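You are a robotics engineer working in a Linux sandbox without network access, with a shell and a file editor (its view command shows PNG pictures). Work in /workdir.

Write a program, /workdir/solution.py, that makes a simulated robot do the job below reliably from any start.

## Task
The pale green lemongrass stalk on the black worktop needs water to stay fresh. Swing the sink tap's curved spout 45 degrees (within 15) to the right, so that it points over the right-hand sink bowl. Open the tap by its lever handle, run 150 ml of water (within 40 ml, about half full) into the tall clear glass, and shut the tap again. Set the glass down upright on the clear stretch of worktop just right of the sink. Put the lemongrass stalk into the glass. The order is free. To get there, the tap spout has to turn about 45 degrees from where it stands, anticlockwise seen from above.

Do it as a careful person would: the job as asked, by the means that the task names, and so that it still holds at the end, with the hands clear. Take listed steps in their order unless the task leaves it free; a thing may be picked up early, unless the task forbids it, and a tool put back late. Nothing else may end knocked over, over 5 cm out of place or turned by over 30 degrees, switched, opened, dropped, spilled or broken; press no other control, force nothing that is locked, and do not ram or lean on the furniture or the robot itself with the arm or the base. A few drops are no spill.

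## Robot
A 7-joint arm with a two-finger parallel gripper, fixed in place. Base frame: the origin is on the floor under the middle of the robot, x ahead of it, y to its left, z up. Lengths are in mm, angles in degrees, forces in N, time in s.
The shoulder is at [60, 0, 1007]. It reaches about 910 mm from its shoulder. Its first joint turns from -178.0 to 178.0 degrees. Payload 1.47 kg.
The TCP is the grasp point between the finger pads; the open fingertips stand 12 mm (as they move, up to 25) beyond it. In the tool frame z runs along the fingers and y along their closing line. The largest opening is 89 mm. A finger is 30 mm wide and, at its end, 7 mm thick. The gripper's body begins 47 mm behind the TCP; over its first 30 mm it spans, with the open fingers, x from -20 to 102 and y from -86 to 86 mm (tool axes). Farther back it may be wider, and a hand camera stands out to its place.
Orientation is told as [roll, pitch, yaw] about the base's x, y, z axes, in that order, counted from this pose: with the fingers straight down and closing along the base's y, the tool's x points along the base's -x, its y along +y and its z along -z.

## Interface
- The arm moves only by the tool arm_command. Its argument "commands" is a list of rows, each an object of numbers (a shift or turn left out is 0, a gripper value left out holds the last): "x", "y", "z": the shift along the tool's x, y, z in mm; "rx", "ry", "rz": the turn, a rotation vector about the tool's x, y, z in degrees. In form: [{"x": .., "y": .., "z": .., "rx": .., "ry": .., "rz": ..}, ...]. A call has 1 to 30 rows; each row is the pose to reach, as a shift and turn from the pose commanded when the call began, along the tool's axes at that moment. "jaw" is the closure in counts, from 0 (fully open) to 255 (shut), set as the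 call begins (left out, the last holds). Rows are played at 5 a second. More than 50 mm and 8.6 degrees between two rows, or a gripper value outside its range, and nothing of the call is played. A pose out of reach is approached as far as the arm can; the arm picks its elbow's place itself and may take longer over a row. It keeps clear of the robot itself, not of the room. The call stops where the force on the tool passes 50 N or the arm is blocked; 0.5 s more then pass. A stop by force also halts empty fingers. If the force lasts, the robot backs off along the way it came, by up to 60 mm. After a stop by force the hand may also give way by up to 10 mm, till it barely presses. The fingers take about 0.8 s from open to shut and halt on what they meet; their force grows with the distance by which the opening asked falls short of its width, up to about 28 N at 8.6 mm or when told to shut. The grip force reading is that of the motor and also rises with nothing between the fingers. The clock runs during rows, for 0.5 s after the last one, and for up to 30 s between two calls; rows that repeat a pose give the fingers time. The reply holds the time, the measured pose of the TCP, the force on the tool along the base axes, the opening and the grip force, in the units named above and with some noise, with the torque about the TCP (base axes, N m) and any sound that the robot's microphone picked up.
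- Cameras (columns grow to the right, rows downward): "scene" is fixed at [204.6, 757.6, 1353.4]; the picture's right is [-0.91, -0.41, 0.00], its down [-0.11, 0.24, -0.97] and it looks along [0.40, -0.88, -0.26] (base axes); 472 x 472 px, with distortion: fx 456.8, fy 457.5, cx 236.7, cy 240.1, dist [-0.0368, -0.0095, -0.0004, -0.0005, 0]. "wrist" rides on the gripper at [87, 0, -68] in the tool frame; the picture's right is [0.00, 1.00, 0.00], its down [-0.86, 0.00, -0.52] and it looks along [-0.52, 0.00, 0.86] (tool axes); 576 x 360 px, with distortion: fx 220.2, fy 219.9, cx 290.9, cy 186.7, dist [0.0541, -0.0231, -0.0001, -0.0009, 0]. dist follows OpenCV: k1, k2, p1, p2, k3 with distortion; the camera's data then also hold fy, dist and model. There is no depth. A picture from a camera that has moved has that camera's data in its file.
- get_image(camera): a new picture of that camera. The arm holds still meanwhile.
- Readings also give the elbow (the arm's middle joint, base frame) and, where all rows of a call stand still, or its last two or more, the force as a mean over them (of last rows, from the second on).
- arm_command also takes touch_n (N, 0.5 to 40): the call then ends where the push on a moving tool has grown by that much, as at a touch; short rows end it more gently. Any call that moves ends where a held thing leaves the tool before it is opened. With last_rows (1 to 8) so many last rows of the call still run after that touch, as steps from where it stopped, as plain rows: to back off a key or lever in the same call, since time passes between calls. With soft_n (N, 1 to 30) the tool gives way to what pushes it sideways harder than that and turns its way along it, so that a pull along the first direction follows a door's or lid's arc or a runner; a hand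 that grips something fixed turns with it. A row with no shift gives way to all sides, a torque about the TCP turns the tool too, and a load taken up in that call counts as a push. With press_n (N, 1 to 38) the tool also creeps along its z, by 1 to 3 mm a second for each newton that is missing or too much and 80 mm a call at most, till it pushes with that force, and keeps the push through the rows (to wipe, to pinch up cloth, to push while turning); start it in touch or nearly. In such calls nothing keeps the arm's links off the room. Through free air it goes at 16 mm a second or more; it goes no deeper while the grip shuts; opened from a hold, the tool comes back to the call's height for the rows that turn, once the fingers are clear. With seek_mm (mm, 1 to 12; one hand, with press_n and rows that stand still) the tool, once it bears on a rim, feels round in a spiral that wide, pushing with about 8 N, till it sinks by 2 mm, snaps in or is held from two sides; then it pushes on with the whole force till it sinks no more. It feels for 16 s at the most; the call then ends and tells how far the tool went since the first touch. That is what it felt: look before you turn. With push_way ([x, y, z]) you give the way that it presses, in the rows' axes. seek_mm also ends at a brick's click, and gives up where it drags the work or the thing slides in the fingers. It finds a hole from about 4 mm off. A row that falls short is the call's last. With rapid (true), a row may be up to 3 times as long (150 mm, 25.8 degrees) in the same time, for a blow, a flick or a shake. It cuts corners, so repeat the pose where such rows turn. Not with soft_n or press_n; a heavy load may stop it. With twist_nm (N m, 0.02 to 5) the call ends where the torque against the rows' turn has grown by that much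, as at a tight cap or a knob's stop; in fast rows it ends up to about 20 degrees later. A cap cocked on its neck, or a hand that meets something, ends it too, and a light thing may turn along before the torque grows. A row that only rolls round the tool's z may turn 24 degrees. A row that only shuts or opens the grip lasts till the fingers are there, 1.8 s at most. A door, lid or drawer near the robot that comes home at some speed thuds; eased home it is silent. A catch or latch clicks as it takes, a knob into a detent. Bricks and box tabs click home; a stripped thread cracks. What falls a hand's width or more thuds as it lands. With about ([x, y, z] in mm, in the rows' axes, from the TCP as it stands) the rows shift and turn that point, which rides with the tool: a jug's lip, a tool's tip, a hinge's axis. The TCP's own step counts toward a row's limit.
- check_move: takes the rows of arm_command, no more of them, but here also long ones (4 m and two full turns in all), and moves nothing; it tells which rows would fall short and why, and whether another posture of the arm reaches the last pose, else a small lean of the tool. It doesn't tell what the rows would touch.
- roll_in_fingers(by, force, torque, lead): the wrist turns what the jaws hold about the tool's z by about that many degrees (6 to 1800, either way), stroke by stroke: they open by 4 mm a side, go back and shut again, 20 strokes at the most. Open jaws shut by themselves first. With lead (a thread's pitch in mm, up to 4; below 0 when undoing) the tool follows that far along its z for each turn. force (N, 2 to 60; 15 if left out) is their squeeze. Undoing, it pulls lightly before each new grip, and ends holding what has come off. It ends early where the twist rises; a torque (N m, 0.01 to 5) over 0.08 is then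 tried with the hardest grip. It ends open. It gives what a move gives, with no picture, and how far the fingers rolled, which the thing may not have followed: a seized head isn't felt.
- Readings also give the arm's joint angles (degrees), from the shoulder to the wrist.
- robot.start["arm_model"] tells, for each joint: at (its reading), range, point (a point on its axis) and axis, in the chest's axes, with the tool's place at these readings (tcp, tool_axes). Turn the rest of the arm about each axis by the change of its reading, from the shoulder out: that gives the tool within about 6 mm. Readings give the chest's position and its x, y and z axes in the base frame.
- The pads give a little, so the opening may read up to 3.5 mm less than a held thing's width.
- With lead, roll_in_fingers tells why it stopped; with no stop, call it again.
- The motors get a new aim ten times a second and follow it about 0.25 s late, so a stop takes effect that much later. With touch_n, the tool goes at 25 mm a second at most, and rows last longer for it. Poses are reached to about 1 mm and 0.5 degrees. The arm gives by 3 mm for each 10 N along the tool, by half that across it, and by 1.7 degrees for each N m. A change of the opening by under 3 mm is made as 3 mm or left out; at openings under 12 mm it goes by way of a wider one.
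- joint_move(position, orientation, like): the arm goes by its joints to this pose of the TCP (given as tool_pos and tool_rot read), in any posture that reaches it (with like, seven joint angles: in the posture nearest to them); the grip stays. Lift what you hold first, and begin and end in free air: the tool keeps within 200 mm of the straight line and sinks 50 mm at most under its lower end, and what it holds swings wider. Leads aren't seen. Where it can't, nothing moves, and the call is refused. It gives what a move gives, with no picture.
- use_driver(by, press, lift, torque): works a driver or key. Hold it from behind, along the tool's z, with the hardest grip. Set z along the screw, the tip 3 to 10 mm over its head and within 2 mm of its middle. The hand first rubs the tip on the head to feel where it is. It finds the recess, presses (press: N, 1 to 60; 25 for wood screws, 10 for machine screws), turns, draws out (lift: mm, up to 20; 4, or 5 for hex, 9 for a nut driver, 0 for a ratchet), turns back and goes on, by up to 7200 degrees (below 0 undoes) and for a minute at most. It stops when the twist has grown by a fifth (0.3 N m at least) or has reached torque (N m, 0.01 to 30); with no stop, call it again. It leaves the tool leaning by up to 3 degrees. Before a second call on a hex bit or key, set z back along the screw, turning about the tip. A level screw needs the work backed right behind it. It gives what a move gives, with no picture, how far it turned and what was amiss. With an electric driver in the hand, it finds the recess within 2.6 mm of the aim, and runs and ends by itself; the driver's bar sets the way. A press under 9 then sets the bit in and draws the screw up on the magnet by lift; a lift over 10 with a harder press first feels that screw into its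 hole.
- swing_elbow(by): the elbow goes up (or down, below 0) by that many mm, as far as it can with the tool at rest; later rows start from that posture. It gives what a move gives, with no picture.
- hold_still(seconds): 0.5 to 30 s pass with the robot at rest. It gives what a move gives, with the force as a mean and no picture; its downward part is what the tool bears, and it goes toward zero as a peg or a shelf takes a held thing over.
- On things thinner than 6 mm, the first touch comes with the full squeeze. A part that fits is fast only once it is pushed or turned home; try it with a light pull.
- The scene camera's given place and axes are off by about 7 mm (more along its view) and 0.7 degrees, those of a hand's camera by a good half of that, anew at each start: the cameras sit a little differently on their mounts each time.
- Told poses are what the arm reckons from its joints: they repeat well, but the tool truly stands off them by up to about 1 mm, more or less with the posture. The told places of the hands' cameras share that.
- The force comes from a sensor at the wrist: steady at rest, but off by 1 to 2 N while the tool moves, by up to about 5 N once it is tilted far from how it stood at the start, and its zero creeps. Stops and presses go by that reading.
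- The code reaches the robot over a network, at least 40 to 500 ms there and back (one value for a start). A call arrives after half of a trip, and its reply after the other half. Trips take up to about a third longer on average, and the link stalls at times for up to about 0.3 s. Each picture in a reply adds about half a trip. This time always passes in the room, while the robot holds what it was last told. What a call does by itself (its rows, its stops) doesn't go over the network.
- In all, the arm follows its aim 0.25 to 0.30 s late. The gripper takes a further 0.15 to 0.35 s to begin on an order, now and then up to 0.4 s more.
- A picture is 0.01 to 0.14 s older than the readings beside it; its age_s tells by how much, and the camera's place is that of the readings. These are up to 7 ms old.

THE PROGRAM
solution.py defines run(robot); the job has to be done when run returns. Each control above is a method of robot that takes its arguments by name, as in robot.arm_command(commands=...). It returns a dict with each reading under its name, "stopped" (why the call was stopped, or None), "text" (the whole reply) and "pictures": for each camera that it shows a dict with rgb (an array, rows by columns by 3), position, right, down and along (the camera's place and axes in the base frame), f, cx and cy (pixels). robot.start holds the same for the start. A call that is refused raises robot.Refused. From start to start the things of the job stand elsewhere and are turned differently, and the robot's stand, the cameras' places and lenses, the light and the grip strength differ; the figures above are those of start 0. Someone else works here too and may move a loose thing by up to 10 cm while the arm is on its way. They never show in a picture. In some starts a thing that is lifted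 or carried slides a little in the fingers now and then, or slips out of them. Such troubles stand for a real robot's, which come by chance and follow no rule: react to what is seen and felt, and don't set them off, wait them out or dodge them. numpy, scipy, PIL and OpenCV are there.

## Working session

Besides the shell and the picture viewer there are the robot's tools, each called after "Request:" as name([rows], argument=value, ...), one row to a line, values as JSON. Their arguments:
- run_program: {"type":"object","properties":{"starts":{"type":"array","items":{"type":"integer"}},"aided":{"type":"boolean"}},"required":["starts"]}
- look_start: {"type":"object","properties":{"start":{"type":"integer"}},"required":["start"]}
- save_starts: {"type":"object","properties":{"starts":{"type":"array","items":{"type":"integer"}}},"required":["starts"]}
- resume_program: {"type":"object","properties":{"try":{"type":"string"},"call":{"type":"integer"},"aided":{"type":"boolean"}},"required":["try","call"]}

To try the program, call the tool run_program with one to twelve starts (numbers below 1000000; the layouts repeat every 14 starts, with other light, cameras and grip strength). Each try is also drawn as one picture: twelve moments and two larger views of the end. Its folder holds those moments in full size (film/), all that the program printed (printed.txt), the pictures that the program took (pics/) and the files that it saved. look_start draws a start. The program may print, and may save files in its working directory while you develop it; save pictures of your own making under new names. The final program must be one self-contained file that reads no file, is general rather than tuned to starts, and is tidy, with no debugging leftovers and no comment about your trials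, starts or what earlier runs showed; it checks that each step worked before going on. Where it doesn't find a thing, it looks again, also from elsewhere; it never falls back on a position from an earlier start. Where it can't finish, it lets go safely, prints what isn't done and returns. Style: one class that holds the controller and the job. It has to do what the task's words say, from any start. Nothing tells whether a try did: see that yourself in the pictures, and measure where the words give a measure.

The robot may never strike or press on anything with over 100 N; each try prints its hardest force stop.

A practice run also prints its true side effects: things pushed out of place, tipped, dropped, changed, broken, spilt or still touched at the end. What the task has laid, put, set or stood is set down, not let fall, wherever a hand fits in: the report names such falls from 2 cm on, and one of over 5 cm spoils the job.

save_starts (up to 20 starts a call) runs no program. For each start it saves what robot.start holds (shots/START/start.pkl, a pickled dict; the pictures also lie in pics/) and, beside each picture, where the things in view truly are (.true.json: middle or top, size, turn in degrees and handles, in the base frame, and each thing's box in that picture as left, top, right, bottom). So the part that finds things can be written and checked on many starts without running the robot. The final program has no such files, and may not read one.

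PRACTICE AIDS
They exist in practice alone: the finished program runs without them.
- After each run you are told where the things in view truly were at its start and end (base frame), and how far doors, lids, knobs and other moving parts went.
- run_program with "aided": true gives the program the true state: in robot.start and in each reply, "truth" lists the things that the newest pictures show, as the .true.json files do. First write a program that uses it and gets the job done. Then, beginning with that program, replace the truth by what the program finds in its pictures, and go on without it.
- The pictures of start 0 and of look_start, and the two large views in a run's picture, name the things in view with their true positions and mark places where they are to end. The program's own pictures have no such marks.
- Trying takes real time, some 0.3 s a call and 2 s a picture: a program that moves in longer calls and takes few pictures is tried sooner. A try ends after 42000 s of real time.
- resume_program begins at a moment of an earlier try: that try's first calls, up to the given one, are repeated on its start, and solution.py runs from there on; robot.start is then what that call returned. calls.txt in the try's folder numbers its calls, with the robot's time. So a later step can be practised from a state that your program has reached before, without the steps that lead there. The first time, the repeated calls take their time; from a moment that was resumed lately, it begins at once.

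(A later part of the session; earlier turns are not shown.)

View /workdir/tmp/scenesA.png

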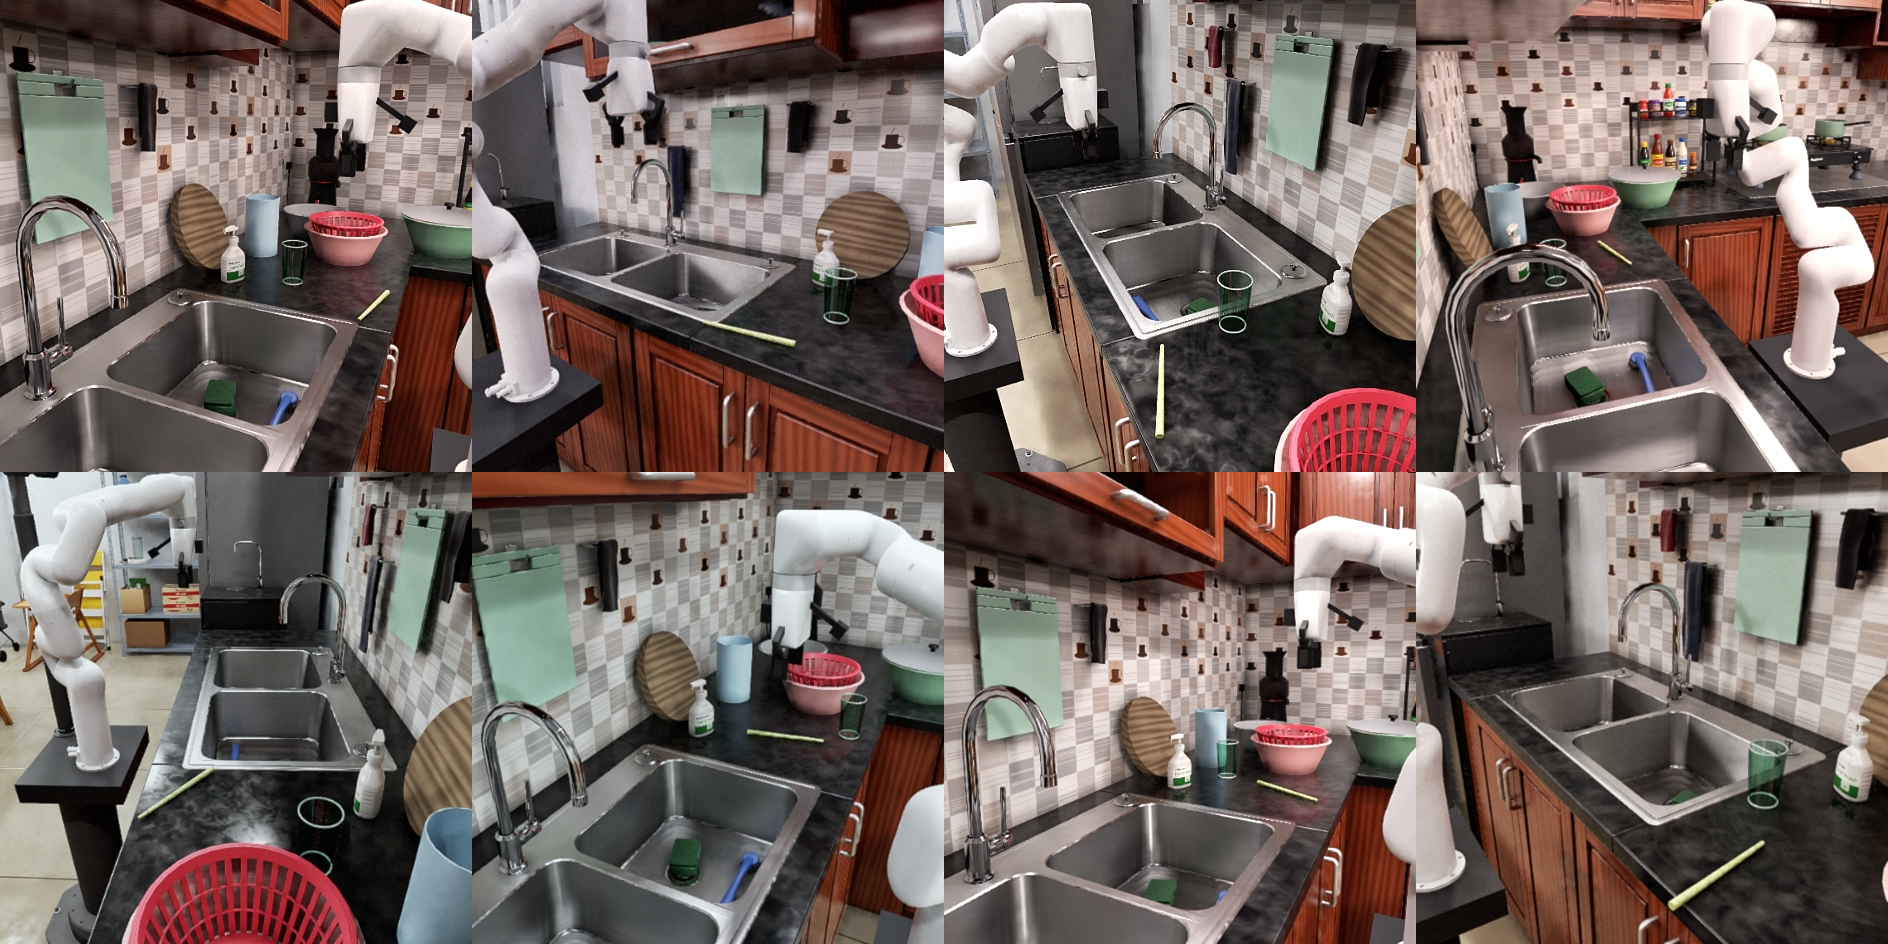

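View /workdir/tmp/scenesB.png

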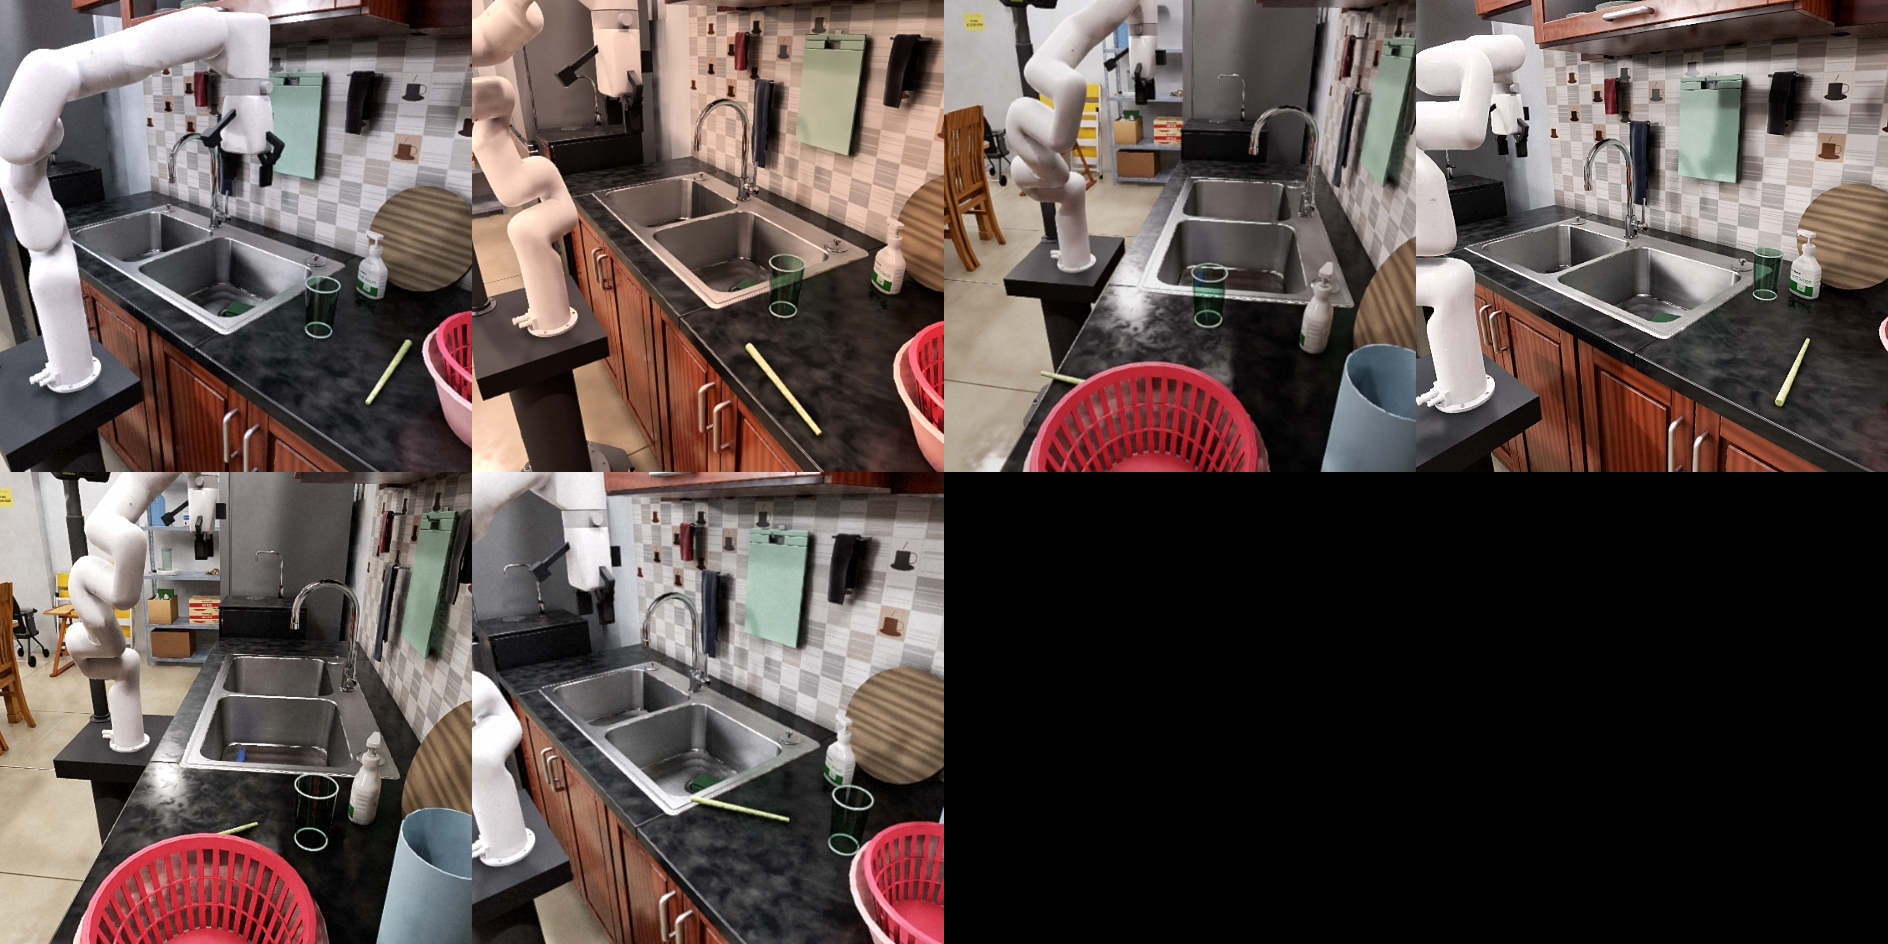

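View /workdir/tmp/wrists.png

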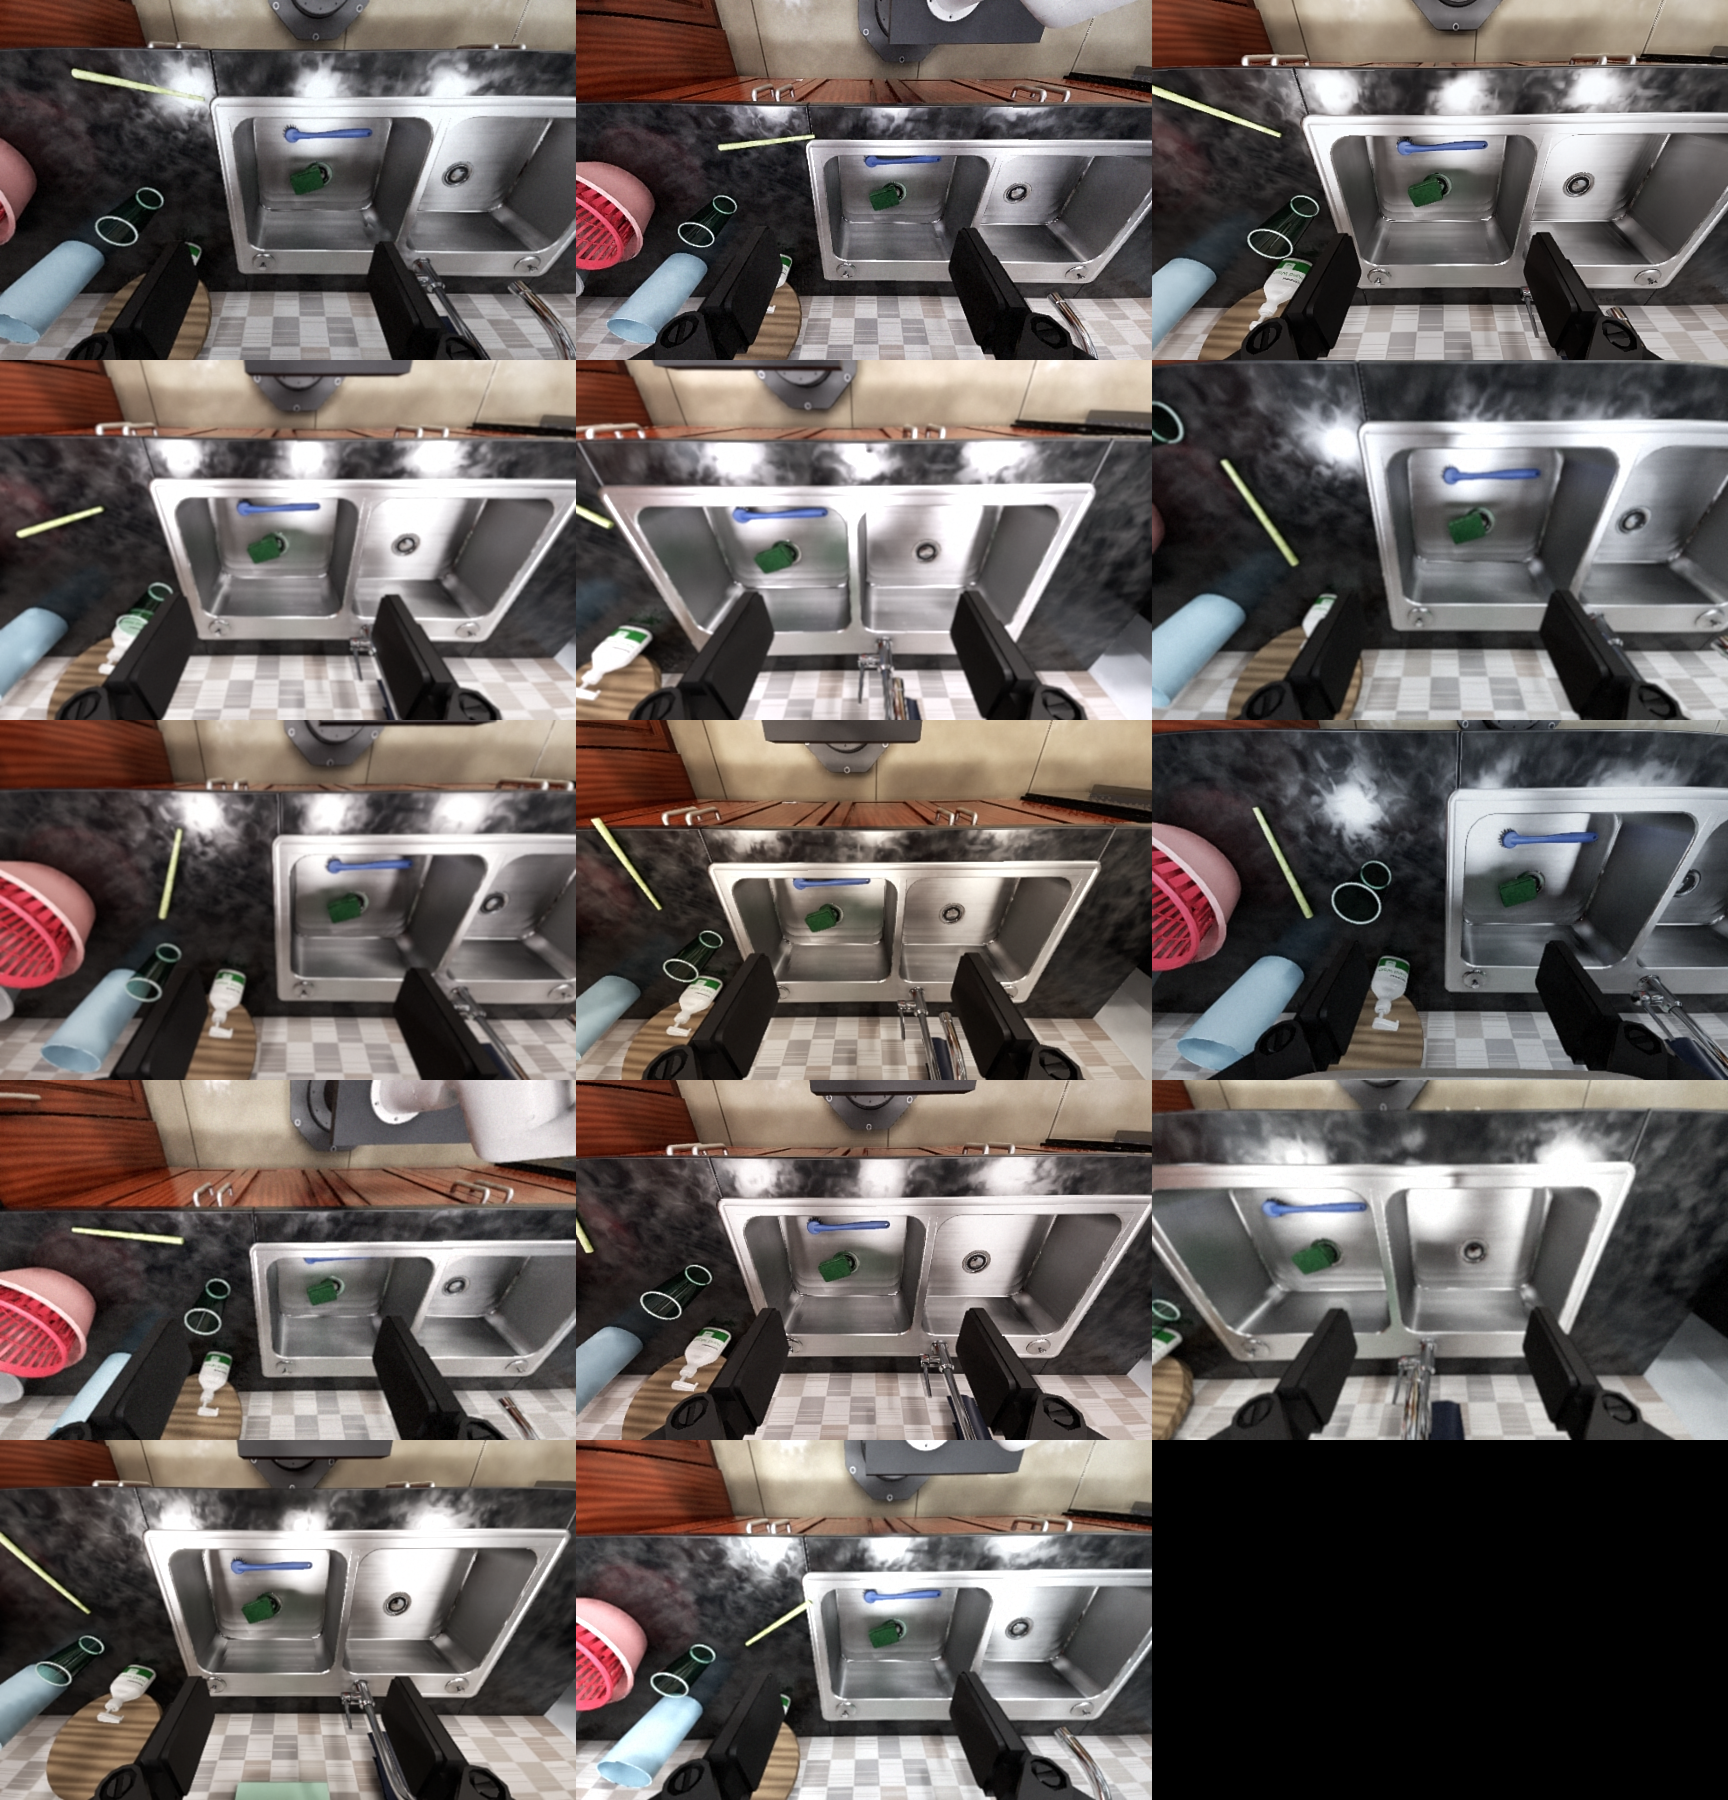

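```bash
mkdir -p /workdir/dev; cd /workdir; cat > dev/base.py <<'EOF'
import numpy as np, cv2, pickle, time
from scipy.spatial.transform import Rotation as Rot
DOWN = np.diag([-1.0, 1.0, -1.0])
CAM_AT = np.array([87., 0, -68])
def rpy_to_R(r): return Rot.from_euler('xyz', r, degrees=True).as_matrix() @ DOWN
def R_to_rpy(R): return Rot.from_matrix(R @ DOWN.T).as_euler('xyz', degrees=True)
def ori(yaw=0., tilt=0., spin=0.):
    """fingers lean forward (heading yaw) by tilt from straight down; spin about tool z"""
    return (Rot.from_euler('z', yaw, degrees=True) * Rot.from_euler('y', -tilt, degrees=True)).as_matrix() @ DOWN @ Rot.from_euler('z', spin, degrees=True).as_matrix()
class Base:
    def __init__(s, robot):
        s.robot = robot; s.r = robot.start; s.sync(); s.n = 0; s.log = []
    def sync(s):
        s.p = np.array(s.r['tool_pos'], float); s.R = rpy_to_R(s.r['tool_rot'])
    def go(s, p=None, R=None, speed=45., turn=8., jaw=None, hold=0, **kw):
        p = s.p if p is None else np.array(p, float); R = s.R if R is None else R
        while True:
            d = s.R.T @ (p - s.p); w = Rot.from_matrix(s.R.T @ R).as_rotvec(degrees=True)
            n = int(max(1, np.ceil(np.linalg.norm(d) / speed), np.ceil(np.linalg.norm(w) / turn)))
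            m = min(n, 30 - hold)
            rows = [dict(zip(('x','y','z','rx','ry','rz'), map(float, np.r_[d, w] * min(i, m) / n))) for i in range(1, m + 1 + hold)]
            a = dict(commands=rows, **kw)
            if jaw is not None: a['jaw'] = int(jaw)
            s.r = s.robot.arm_command(**a)
            if s.r['stopped']:
                s.sync(); s.show('STOP'); return False
            s.p = s.p + s.R @ d * m / n; s.R = s.R @ Rot.from_rotvec(w * m / n, degrees=True).as_matrix()
            if m == n: return True
    def jmove(s, p, R, like=None):
        a = dict(position=[float(v) for v in p], orientation=[float(v) for v in R_to_rpy(R)])
        if like is not None: a['like'] = [float(v) for v in like]
        s.r = s.robot.joint_move(**a); s.sync()
    def show(s, tag=''):
        print(tag, s.r['text'].replace('\n', ' | ').split('| chest')[0], '| stopped:', s.r['stopped'])
    def pic(s, cam='wrist'):
        r = s.robot.get_image(camera=cam)
        return r
EOF
cat > dev/e1.py <<'EOF'
def run(robot):
    b = Base(robot)
    print(robot.start.get('truth'))
    b.go([400,-100,1200], ori(0,0)); b.show('a')
    print({k:(v if k not in('pictures','text') else (list(v) if k=='pictures' else v)) for k,v in b.r.items()})
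    r=b.pic(); print({k:(v if k not in('pictures',) else list(v)) for k,v in r.items()})
    b.go([450,-400,1150], ori(0,0)); b.show('b'); print(b.pic().get('truth'))
    b.go([450,-400,1150], ori(-90,0)); b.show('b'); print(b.pic().get('truth'))
    b.go([480,0,1150], ori(-180,0)); b.show('c'); print(b.pic().get('truth'))
    b.go([520,100,1100], ori(-180,-60)); b.show('d'); print(b.pic().get('truth'))
    b.go([650,100,1050], ori(-150,-70)); b.show('e'); print(b.pic().get('truth'))
    b.go([720,80,1020], ori(-120,-70)); b.show('f'); print(b.pic().get('truth'))
    b.pic('scene')
EOF
cat dev/base.py dev/e1.py > solution.py
```

```text
(no output)
```

Request:
run_program(starts=[0], aided=true)

```text
start 0: the program ran to its end; ended at 13 s after 15 calls; force stops 0; side effects: none; picture: runs/003_start0/film.png
truly, at the start (base frame, mm): tap spout middle [732.0, 262.0, 1142.0], turned to 0.0 degrees (shut 0.0, open 60.0); tall glass middle [577.0, -453.0, 933.0], turned 16.0 degrees; worktop beside the sink top [500.0, -470.0, 870.0], turned -90.0 degrees; lemongrass stalk middle [335.0, -392.0, 877.0], turned 79.0 degrees
truly, at the end (base frame, mm): tap spout middle [732.0, 262.0, 1142.0], turned to 0.0 degrees (shut 0.0, open 60.0); worktop beside the sink top [500.0, -470.0, 870.0], turned -90.0 degrees; lemongrass stalk middle [335.0, -392.0, 877.0], turned 79.0 degrees; soap dispenser middle [750.0, -410.0, 938.0], turned -110.0 degrees; soap dispenser pump middle [753.0, -401.0, 1028.0], slid to -0.0 (shut 0.0, open 13.0); dish brush middle [470.0, -20.0, 720.0], turned -90.0 degrees; plug middle [804.0, -200.0, 886.0], turned -90.0 degrees; sink sponge middle [620.0, -70.0, 716.0]; red colander middle [500.0, -780.0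, 943.0], turned -90.0 degrees; pink basin middle [500.0, -780.0, 926.0], turned -90.0 degrees
truly, parts that move: tap spout turns from 0 (shut) to 60 (open) degrees: 0 at the start, 0 to 0 on the way, 0 at the end; soap dispenser pump slides from 0 (shut) to 13 (open) mm: -0 at the start, -0 to -0 on the way, -0 at the end
allow a turn about the tool's z of: [30.0, -360.0] | the upper arm leant on something, up to 59 N  | stopped: stopped in row 4: the arm was blocked (upper arm on something outside); the commanded pose is now the measured one
f t: 13.0 | tool_pos: [448.2, -346.4, 952.5] | tool_rot: [-46.0, 19.2, -55.2] | contact_force: [-0.8, -0.3, 1.0] | ft_torque: [0.04, -0.21, 0.01] | gripper_width: 88.7 | grasp_force: 0.1 | joint angles: [2.7, 104.9, -133.7, 66.8, 65.9, 127.5, 143.3] | elbow: [354.0, -23.9, 967.1] | joints allow a turn about the tool's z of: [30.0, -360.0] | the upper arm leant on something, up to 59 N  | stopped: stopped in row 4: the arm was blocked (upper arm on something outside); the commanded pose is now the measured one
[{'name': 'tap spout', 'centre': [732.0, 262.0, 1142.0], 'handles': [[620.0, 262.0, 1106.0]], 'moves': 'turns', 'axis': [0.0, 0.0, 1.0], 'pivot': [810.0, 262.0, 962.0], 'now': 0.0, 'shut_open': [0.0, 60.0]}, {'name': 'tall glass', 'centre': [577.0, -453.0, 933.0], 'size': [72.0, 72.0, 125.0], 'yaw': 16.0, 'tilt': 0, 'foot_top_z': [870.0, 995.0]}, {'name': 'worktop beside the sink', 'top': [500.0, -470.0, 870.0], 'size': [300.0, 360.0], 'yaw': -90.0}, {'name': 'lemongrass stalk', 'centre': [335.0, -392.0, 877.0], 'size': [220.0, 13.0, 13.0], 'yaw': 79.0, 'tilt': 0, 'foot_top_z': [870.0, 883.0]}, {'name': 'soap dispenser', 'centre': [750.0, -410.0, 938.0], 'size': [78.0, 50.0, 137.0], 'yaw': -110.0, 'tilt': 0, 'foot_top_z':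 [870.0, 1007.0]}, {'name': 'soap dispenser pump', 'centre': [753.0, -401.0, 1028.0], 'handles': [[750.0, -410.0, 1035.0]], 'moves': 'slides', 'axis': [0.0, 0.0, -1.0], 'now': -0.0, 'shut_open': [0.0, 13.0]}, {'name': 'dish brush', 'centre': [470.0, -20.0, 720.0], 'size': [250.0, 50.0, 39.0], 'yaw': -90.0, 'tilt': 0, 'foot_top_z': [700.0, 739.0], 'handles': [[469.0, 45.0, 713.0]]}, {'name': 'plug', 'centre': [804.0, -200.0, 886.0], 'size': [68.0, 68.0, 27.0], 'yaw': -90.0, 'tilt': 0, 'foot_top_z': [872.0, 899.0], 'handles': [[804.0, -200.0, 895.0]]}, {'name': 'sink sponge', 'centre': [620.0, -70.0, 716.0], 'corners': [[663.0, -102.0, 703.0], [633.0, -18.0, 703.0], [577.0, -38.0, 717.0], [607.0, -122.0, 729.0]], 'top_z': 732.0}, {'name': 'red colander', 'centre': [500.0, -780.0, 943.0], 'size': [240.0, 239.0, 136.0], 'yaw': -90.0, 'tilt': 0, 'foot_top_z': [875.0, 1011.0]}, {'name': 'pink basin', 'centre': [500.0, -780.0, 926.0], 'size': [270.0, 257.0, 111.0], 'yaw': -90.0, 'tilt': 0, 'foot_top_z': [870.0, 981.0]}]
```

```bash
cd /workdir/runs/003_start0; ls . pics film; cat calls.txt | cut -c1-300; grep -v "^\[{" printed.txt | cut -c1-900
```

```text
.:
calls.txt
film
film.png
pics
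printed.txt
solution.py

film:
00_0s.png
01_0s.png
02_7s.png
03_7s.png
04_7s.png
05_13s.png
06_13s.png
07_13s.png
08_13s.png
09_13s.png
10_13s.png
11_13s.png

pics:
000_scene.json
000_scene.png
000_wrist.json
000_wrist.png
002_wrist.json
002_wrist.png
004_wrist.json
004_wrist.png
007_wrist.json
007_wrist.png
009_wrist.json
009_wrist.png
011_wrist.json
011_wrist.png
013_wrist.json
013_wrist.png
016_wrist.json
016_wrist.png
017_scene.json
017_scene.png
1 1.0 s arm_command
2 1.1 s get_image
3 4.0 s arm_command
4 4.0 s get_image
5 6.8 s arm_command
6 6.9 s get_image
7 8.6 s arm_command
8 8.7 s get_image
9 9.6 s arm_command
10 9.7 s get_image
11 11.3 s arm_command
12 11.4 s get_image
13 13.0 s arm_command
14 13.0 s get_image
15 13.2 s get_image
a t: 1.0 | tool_pos: [399.8, -99.8, 1200.3] | tool_rot: [0.0, 0.0, 0.1] | contact_force: [-0.2, 0.1, -0.3] | ft_torque: [0.01, -0.01, -0.01] | gripper_width: 88.7 | grasp_force: 0.0 | joint angles: [-39.2, -19.2, 16.7, 96.4, 5.5, 102.1, 157.7] | elbow: [31.9, 43.0, 1299.9] | joints allow a turn about the tool's z of: [20.0, -350.0]  | stopped: None
{'stopped': None, 'text': "t: 1.0\ntool_pos: [399.8, -99.8, 1200.3]\ntool_rot: [0.0, 0.0, 0.1]\ncontact_force: [-0.2, 0.1, -0.3]\nft_torque: [0.01, -0.01, -0.01]\ngripper_width: 88.7\ngrasp_force: 0.0\njoint angles: [-39.2, -19.2, 16.7, 96.4, 5.5, 102.1, 157.7]\nelbow: [31.9, 43.0, 1299.9]\njoints allow a turn about the tool's z of: [20.0, -350.0]\nchest position: [-0.1, 0.1, 1006.8]\nchest axes: [[1.0, 0.0, 0.0], [0.0, 1.0, -0.0001], [0.0, 0.0001, 1.0]]", 't': 1.0, 'tool_pos': [399.8, -99.8, 1200.3], 'tool_rot': [0.0, 0.0, 0.1], 'contact_force': [-0.2, 0.1, -0.3], 'ft_torque': [0.01, -0.01, -0.01], 'gripper_width': 88.7, 'grasp_force': 0.0, 'joint angles': [-39.2, -19.2, 16.7, 96.4, 5.5, 102.1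, 157.7], 'elbow': [31.9, 43.0, 1299.9], "joints allow a turn about the tool's z of": [20.0, -350.0], 'chest position': [-0.1, 0.1, 1006.8], 'chest axes': [[1.0, 0.0, 0.0], [0.0, 1.0, -0.0001], [0.
{'stopped': None, 'text': 'taken', 'taken': '', 'truth': [{'name': 'tap spout', 'centre': [732.0, 262.0, 1142.0], 'handles': [[620.0, 262.0, 1106.0]], 'moves': 'turns', 'axis': [0.0, 0.0, 1.0], 'pivot': [810.0, 262.0, 962.0], 'now': 0.0, 'shut_open': [0.0, 60.0]}, {'name': 'tall glass', 'centre': [577.0, -453.0, 933.0], 'size': [72.0, 72.0, 125.0], 'yaw': 16.0, 'tilt': 0, 'foot_top_z': [870.0, 995.0]}, {'name': 'worktop beside the sink', 'top': [500.0, -470.0, 870.0], 'size': [300.0, 360.0], 'yaw': -90.0}, {'name': 'lemongrass stalk', 'centre': [335.0, -392.0, 877.0], 'size': [220.0, 13.0, 13.0], 'yaw': 79.0, 'tilt': 0, 'foot_top_z': [870.0, 883.0]}], 'pictures': ['wrist']}
b t: 4.0 | tool_pos: [450.6, -400.0, 1151.1] | tool_rot: [0.0, 0.0, 0.0] | contact_force: [-0.1, -0.4, -0.4] | ft_torque: [0.07, -0.01, 0.0] | gripper_width: 88.7 | grasp_force: 0.0 | joint angles: [-47.7, 22.6, 3.1, 56.6, -1.2, 100.8, 134.9] | elbow: [170.1, -116.8, 1257.0] | joints allow a turn about the tool's z of: [40.0, -320.0]  | stopped: None
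b t: 6.8 | tool_pos: [450.9, -398.8, 1151.1] | tool_rot: [0.0, -0.1, -69.8] | contact_force: [-0.1, -0.5, 0.0] | ft_torque: [0.08, 0.0, 0.01] | gripper_width: 88.7 | grasp_force: 0.1 | joint angles: [-11.9, 59.9, -116.8, 51.3, 79.2, 128.1, 175.5] | elbow: [286.8, -94.9, 1175.1] | out of reach, approached as far as the arm can: row 10 (row 10: joint 7 at its end (1 is at the shoulder); short by 0.0 mm and 5.0 degrees) | joints allow a turn about the tool's z of: [0.0, -360.0]  | stopped: None
c t: 8.6 | tool_pos: [446.2, -384.1, 1148.4] | tool_rot: [0.0, 0.1, -72.7] | contact_force: [0.1, 0.0, -0.3] | ft_torque: [0.02, 0.02, 0.0] | gripper_width: 88.7 | grasp_force: 0.0 | joint angles: [-10.7, 66.2, -128.2, 57.6, 87.0, 134.0, 174.9] | elbow: [302.7, -88.0, 1154.9] | out of reach, approached as far as the arm can: row 1 (row 1: joint 7 at its end (1 is at the shoulder); short by 18.0 mm and 4.0 degrees) | joints allow a turn about the tool's z of: [0.0, -350.0]  | stopped: None
d t: 9.6 | tool_pos: [442.5, -384.1, 1146.2] | tool_rot: [-0.3, 2.1, -72.7] | contact_force: [0.3, 0.0, 0.0] | ft_torque: [-0.02, 0.05, 0.01] | gripper_width: 88.7 | grasp_force: 0.0 | joint angles: [-12.4, 65.2, -126.8, 55.1, 86.8, 135.3, 175.5] | elbow: [298.0, -95.1, 1158.1] | out of reach, approached as far as the arm can: row 1 (row 1: joint 7 at its end (1 is at the shoulder); short by 11.0 mm and 6.0 degrees) | joints allow a turn about the tool's z of: [0.0, -350.0]  | stopped: None
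e t: 11.3 | tool_pos: [433.6, -359.0, 1009.8] | tool_rot: [-26.2, 14.3, -62.7] | contact_force: [-0.5, -0.5, 0.4] | ft_torque: [0.07, -0.11, -0.02] | gripper_width: 88.7 | grasp_force: 0.0 | joint angles: [-4.5, 90.1, -132.2, 64.1, 73.5, 135.3, 152.3] | elbow: [349.0, -62.0, 1042.1] | joints allow a turn about the tool's z of: [20.0, -360.0]  | stopped: None
STOP t: 13.0 | tool_pos: [448.2, -346.4, 952.5] | tool_rot: [-46.0, 19.2, -55.2] | contact_force: [-0.8, -0.3, 1.0] | ft_torque: [0.04, -0.21, 0.01] | gripper_width: 88.7 | grasp_force: 0.1 | joint angles: [2.7, 104.9, -133.7, 66.8, 65.9, 127.5, 143.3] | elbow: [354.0, -23.9, 967.1] | joints allow a turn about the tool's z of: [30.0, -360.0] | the upper arm leant on something, up to 59 N  | stopped: stopped in row 4: the arm was blocked (upper arm on something outside); the commanded pose is now the measured one
f t: 13.0 | tool_pos: [448.2, -346.4, 952.5] | tool_rot: [-46.0, 19.2, -55.2] | contact_force: [-0.8, -0.3, 1.0] | ft_torque: [0.04, -0.21, 0.01] | gripper_width: 88.7 | grasp_force: 0.1 | joint angles: [2.7, 104.9, -133.7, 66.8, 65.9, 127.5, 143.3] | elbow: [354.0, -23.9, 967.1] | joints allow a turn about the tool's z of: [30.0, -360.0] | the upper arm leant on something, up to 59 N  | stopped: stopped in row 4: the arm was blocked (upper arm on something outside); the commanded pose is now the measured one
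```

View /workdir/runs/003_start0/film.png

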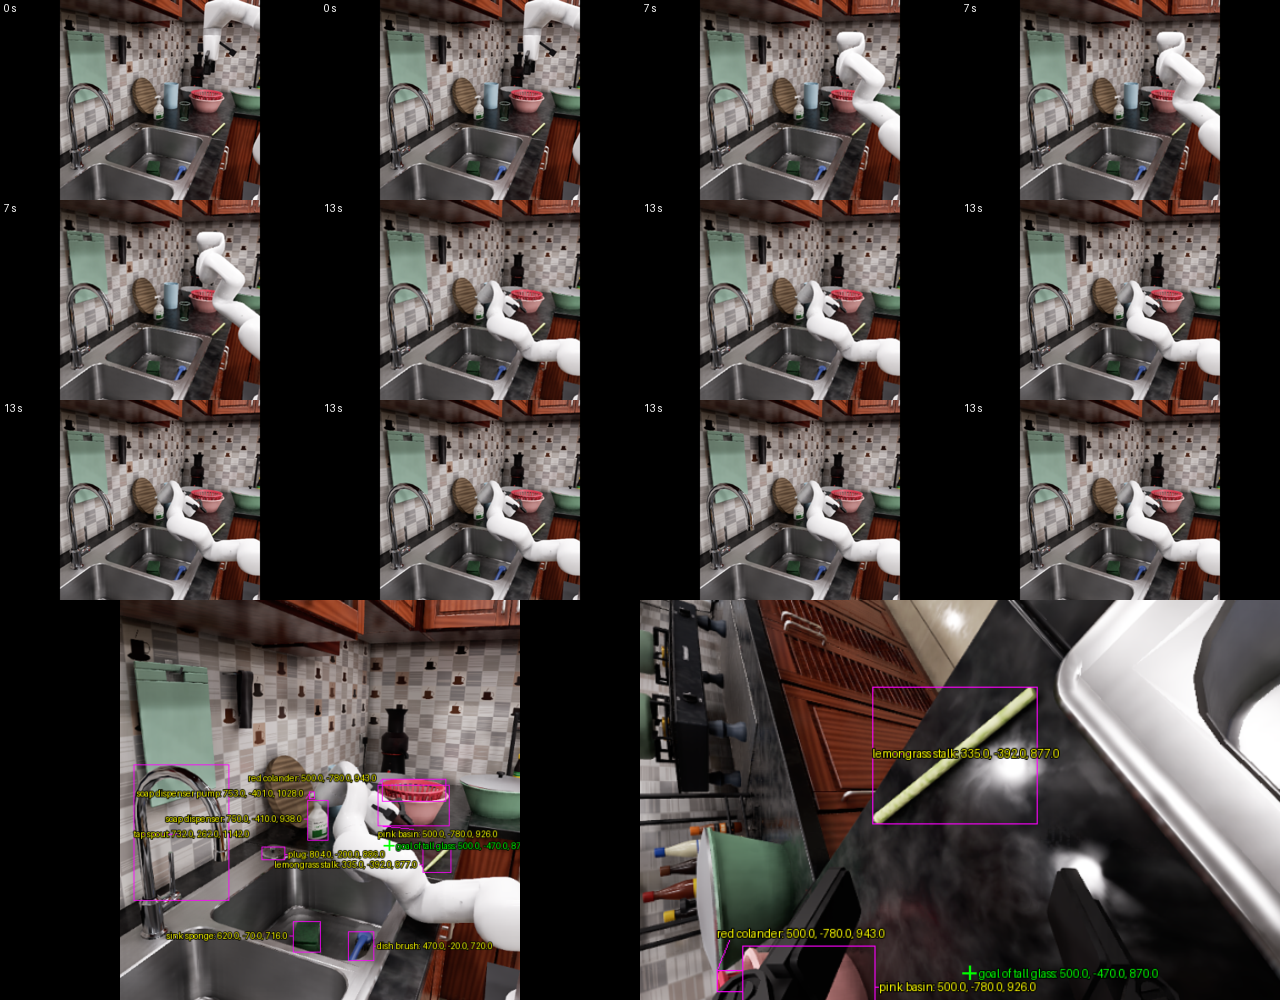

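```bash
cd /workdir; cat >> dev/base.py <<'EOF'
class Arm:
    def __init__(s, start):
        m = start['arm_model']; C = np.array(start['chest axes']).T; c = np.array(start['chest position'])
        s.at = np.array(m['at']); s.lim = np.array(m['range'])
        s.pt = np.array(m['point']) @ C.T + c; s.ax = np.array(m['axis']) @ C.T
        s.ax /= np.linalg.norm(s.ax, axis=1)[:, None]
        s.tcp = C @ m['tcp'] + c; s.Rt = C @ np.array(m['tool_axes']).T
    def fk(s, q):
        R = np.eye(3); t = np.zeros(3); P = []; A = []
        Rs = Rot.from_rotvec(s.ax * np.radians(np.asarray(q) - s.at)[:, None]).as_matrix()
        for i in range(7):
            P.append(R @ s.pt[i] + t); A.append(R @ s.ax[i])
            t = t + R @ (s.pt[i] - Rs[i] @ s.pt[i]); R = R @ Rs[i]
        return R @ s.tcp + t, R @ s.Rt, np.array(P), np.array(A)
    def ik(s, p, R, q0, it=60, bias=0.3):
        q = np.array(q0, float)
        for k in range(it):
            t, Rq, P, A = s.fk(q)
            e = np.r_[(p - t) / 300, Rot.from_matrix(R @ Rq.T).as_rotvec()]
            J = np.vstack([np.cross(A, t - P).T / 300, A.T])
            Ji = J.T @ np.linalg.inv(J @ J.T + 1e-3 * np.eye(6))
            z = np.zeros(7); z[2] = -np.radians(q[2]) * bias * (k < it - 10)
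            dq = Ji @ e + (np.eye(7) - Ji @ J) @ z
            dq *= min(1, 0.3 / (np.abs(dq).max() + 1e-9))
            q = np.clip(q + np.degrees(dq), s.lim[:, 0] + 3, s.lim[:, 1] - 3)
        t, Rq, P, A = s.fk(q)
        return q, np.linalg.norm(p - t) + 5 * np.degrees(Rot.from_matrix(R @ Rq.T).magnitude()), P
    def best(s, p, R):
        p = np.array(p, float); az = np.degrees(np.arctan2(p[1], p[0] - 60)); out = []
        for j6 in (90, 20, -40):
            for j7 in (-120, 0, 120):
                q, e, P = s.ik(p, R, [az, 0, 0, 70, 0, j6, j7])
                if e < 2 and abs(q[4]) < 110: out.append((abs(q[4]) + abs(q[2]) + .3 * abs(q[6]), q, P))
        return min(out, key=lambda a: a[0])[1:] if out else (None, None)
EOF
cat > dev/t1.py <<'EOF'
exec(open('dev/base.py').read())
np.set_printoptions(precision=1,suppress=True,linewidth=150)
st=pickle.load(open('shots/0/start.pkl','rb'))
a=Arm(st)
print(a.fk([0,0,0,0,0,0,0]))
print(a.fk([2.7, 104.9, -133.7, 66.8, 65.9, 127.5, 143.3])[0], a.fk([-47.7, 22.6, 3.1, 56.6, -1.2, 100.8, 134.9])[0])
for p,R in [([480,0,1150],ori(0,0,180)),([520,100,1100],ori(0,60,180)),([650,100,1050],ori(30,70,180)),([700,80,1020],ori(55,70,180)),([600,262,1020],ori(0,80,180)),([810,200,1020],ori(20,70,180)),([810,200,1020],ori(20,90,180)),([670,130,800],ori(0,30,0)),([670,130,800],ori(0,30,180)),([670,130,800],ori(20,20,0))]:
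    q,P=a.best(p,R); print(p,q,None if P is None else (P[3],P[5]))
EOF
python3 dev/t1.py
```

```text
(array([ -40.9,   -0.1, 1889.2]), array([[-1.,  0.,  0.],
       [-0., -1.,  0.],
       [ 0.,  0.,  1.]]), array([[  59.9,    0. , 1006.8],
       [  59.9,    0. , 1006.8],
       [  59.9,   -0. , 1299.8],
       [ 112.4,   -0. , 1299.8],
       [  35. ,    0. , 1642.4],
       [  35. ,    0. , 1642.4],
       [ -41. ,   -0. , 1739.4]]), array([[ 0.,  0.,  1.],
       [-0.,  1.,  0.],
       [ 0., -0.,  1.],
       [-0.,  1., -0.],
       [ 0.,  0.,  1.],
       [-0.,  1., -0.],
       [ 0.,  0.,  1.]]))
[ 448.  -346.7  952.1] [ 450.4 -400.  1150.8]
[480, 0, 1150] [ 0.  -9.1  0.  96.6  0.  92.5  0. ] (array([  65.3,   -0. , 1304.5]), array([ 404.1,    0.1, 1396.8]))
[520, 100, 1100] [ -9.1 -33.8  17.7 152.9 -29.3   0.2  40.6] (array([ -57.4,   34.8, 1278.2]), array([ 277.4,   50.7, 1173.5]))
[650, 100, 1050] [ -9.7  12.5  -0.  125.4 -62.9 -42.4  39.4] (array([ 172.9,  -19.3, 1281.6]), array([ 455.9,  -67.7, 1079.3]))
[700, 80, 1020] [-15.9  44.8  -0.   74.9 -99.2 -64.1  65.8] (array([ 294.5,  -66.6, 1177.6]), array([ 617.6, -158.4, 1075.2]))
[600, 262, 1020] [ 45.9  24.6  -0.  125.1  54.5 -60.3 -24.7] (array([ 178. ,  121.7, 1251.5]), array([345. , 293.8, 994.9]))
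[810, 200, 1020] [  8.2  37.1   2.7  95.3 -21.9 -23.4  15.4] (array([ 275.9,   33.6, 1209. ]), array([ 575.4,   93.2, 1035.6]))
[810, 200, 1020] [ 11.6  48.8  -0.   91.9 -10.8 -51.1   6.8] (array([ 309.7,   51.4, 1160.4]), array([581.1, 107.2, 944.6]))
[670, 130, 800] [  26.    31.5  -14.4  118.3   -7.9    2.  -156.6] (array([ 242.2,   74.3, 1230.2]), array([486.2,  99.8, 978.9]))
[670, 130, 800] [ 29.6  32.  -16.7 118.3   3.    1.9  14.6] (array([ 239.5,   84.6, 1228.7]), array([483. , 110.9, 977. ]))
[670, 130, 800] [ 10.7  31.4   1.2 110.7   7.1  18.2 165.3] (array([ 253.8,   37.9, 1229.5]), array([ 519.2,   95.6, 1006.8]))
```

```bash
cd /workdir; cat > dev/e1.py <<'EOF'
def run(robot):
    b = Base(robot); a = Arm(robot.start); seen = {}
    def look(cam='wrist'):
        for t in b.pic(cam).get('truth', []): seen[t['name']] = t
    def J(p, R):
        q, P = a.best(p, R); b.jmove(p, R, q); b.show(str(p))
    J([450,-400,1150], ori(0,0)); look()
    J([450,-400,1150], ori(0,0,180)); look()
    J([600,50,1100], ori(0,10,180)); look()
    J([550,100,1150], ori(10,50,180)); look()
    J([640,130,1100], ori(25,65,180)); look()
    b.go([740,150,1030], ori(40,70,180)); b.show('x'); look()
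    b.go([700,190,1030], ori(0,70,180)); b.show('x'); look()
    b.go([760,120,1030], ori(45,55,180)); b.show('x'); look()
    b.go([620,60,1000], ori(20,30,180)); b.show('x'); look()
    look('scene')
    for t in seen.values(): print(t)
EOF
cat dev/base.py dev/e1.py > solution.py
```

```text
(no output)
```

Request:
run_program(starts=[0], aided=true)

```text
start 0: the program ran to its end; ended at 23 s after 19 calls; force stops 0; side effects: none; picture: runs/004_start0/film.png
truly, at the start (base frame, mm): tap spout middle [732.0, 262.0, 1142.0], turned to 0.0 degrees (shut 0.0, open 60.0); tall glass middle [577.0, -453.0, 933.0], turned 16.0 degrees; worktop beside the sink top [500.0, -470.0, 870.0], turned -90.0 degrees; lemongrass stalk middle [335.0, -392.0, 877.0], turned 79.0 degrees
truly, at the end (base frame, mm): tap spout middle [732.0, 262.0, 1142.0], turned to 0.0 degrees (shut 0.0, open 60.0); tall glass middle [577.0, -453.0, 933.0], turned 16.0 degrees; worktop beside the sink top [500.0, -470.0, 870.0], turned -90.0 degrees; lemongrass stalk middle [335.0, -392.0, 877.0], turned 79.0 degrees; tap lever middle [810.0, 202.0, 942.0], turned to 0.0 degrees (shut 0.0, open 40.0); sink sponge middle [620.0, -70.0, 716.0]; dish brush middle [470.0, -20.0, 720.0], turned -90.0 degrees; plug middle [804.0, -200.0, 886.0], turned -90.0 degrees; chopping board middle [928.0, 20.0, 1257.0], turned -90.0 degrees
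truly, parts that move: tap spout turns from 0 (shut) to 60 (open) degrees: 0 at the start, 0 to 0 on the way, 0 at the end; soap dispenser pump slides from 0 (shut) to 13 (open) mm: -0 at the start, -0 to -0 on the way, -0 at the end; tap lever turns from 0 (shut) to 40 (open) degrees: 0 at the start, 0 to 0 on the way, 0 at the end
 0.11, 0.01] | gripper_width: 88.7 | grasp_force: 0.0 | joint angles: [-82.1, 34.3, 95.1, 120.8, -45.2, 38.6, 15.0] | elbow: [134.0, -153.0, 1251.9] | joints allow a turn about the tool's z of: [200.0, -200.0]  | stopped: None
{'name': 'tap spout', 'centre': [732.0, 262.0, 1142.0], 'handles': [[620.0, 262.0, 1106.0]], 'moves': 'turns', 'axis': [0.0, 0.0, 1.0], 'pivot': [810.0, 262.0, 962.0], 'now': 0.0, 'shut_open': [0.0, 60.0]}
{'name': 'tall glass', 'centre': [577.0, -453.0, 933.0], 'size': [72.0, 72.0, 125.0], 'yaw': 16.0, 'tilt': 0, 'foot_top_z': [870.0, 995.0]}
{'name': 'worktop beside the sink', 'top': [500.0, -470.0, 870.0], 'size': [300.0, 360.0], 'yaw': -90.0}
{'name': 'lemongrass stalk', 'centre': [335.0, -392.0, 877.0], 'size': [220.0, 13.0, 13.0], 'yaw': 79.0, 'tilt': 0, 'foot_top_z': [870.0, 883.0]}
{'name': 'soap dispenser pump', 'centre': [753.0, -401.0, 1028.0], 'handles': [[750.0, -410.0, 1035.0]], 'moves': 'slides', 'axis': [0.0, 0.0, -1.0], 'now': -0.0, 'shut_open': [0.0, 13.0]}
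{'name': 'soap dispenser', 'centre': [750.0, -410.0, 938.0], 'size': [78.0, 50.0, 137.0], 'yaw': -110.0, 'tilt': 0, 'foot_top_z': [870.0, 1007.0]}
{'name': 'red colander', 'centre': [500.0, -780.0, 943.0], 'size': [240.0, 239.0, 136.0], 'yaw': -90.0, 'tilt': 0, 'foot_top_z': [875.0, 1011.0]}
{'name': 'tap lever', 'centre': [810.0, 202.0, 942.0], 'handles': [[810.0, 197.0, 1008.0]], 'moves': 'turns', 'axis': [0.0, -1.0, 0.0], 'pivot': [810.0, 216.0, 922.0], 'now': 0.0, 'shut_open': [0.0, 40.0]}
{'name': 'chopping board', 'centre': [928.0, 20.0, 1257.0], 'size': [230.0, 8.0, 325.0], 'yaw': -90.0, 'tilt': 1, 'foot_top_z': [1095.0, 1420.0]}
{'name': 'plug', 'centre': [804.0, -200.0, 886.0], 'size': [68.0, 68.0, 27.0], 'yaw': -90.0, 'tilt': 0, 'foot_top_z': [872.0, 899.0], 'handles': [[804.0, -200.0, 895.0]]}
{'name': 'sink sponge', 'centre': [620.0, -70.0, 716.0], 'corners': [[663.0, -102.0, 703.0], [633.0, -18.0, 703.0], [577.0, -38.0, 717.0], [607.0, -122.0, 729.0]], 'top_z': 732.0}
{'name': 'dish brush', 'centre': [470.0, -20.0, 720.0], 'size': [250.0, 50.0, 39.0], 'yaw': -90.0, 'tilt': 0, 'foot_top_z': [700.0, 739.0], 'handles': [[469.0, 45.0, 713.0]]}
{'name': 'hanging cloth', 'centre': [910.0, 307.0, 1137.0], 'corners': [[915.0, 347.0, 1172.0], [903.0, 353.0, 1065.0], [904.0, 261.0, 1272.0], [918.0, 261.0, 1264.0]], 'top_z': 1278.0, 'own_corners': [[909.0, 348.0, 974.0], [909.0, 272.0, 970.0], [914.0, 267.0, 1036.0], [916.0, 344.0, 1030.0]], 'lies_open': 0.06}
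```

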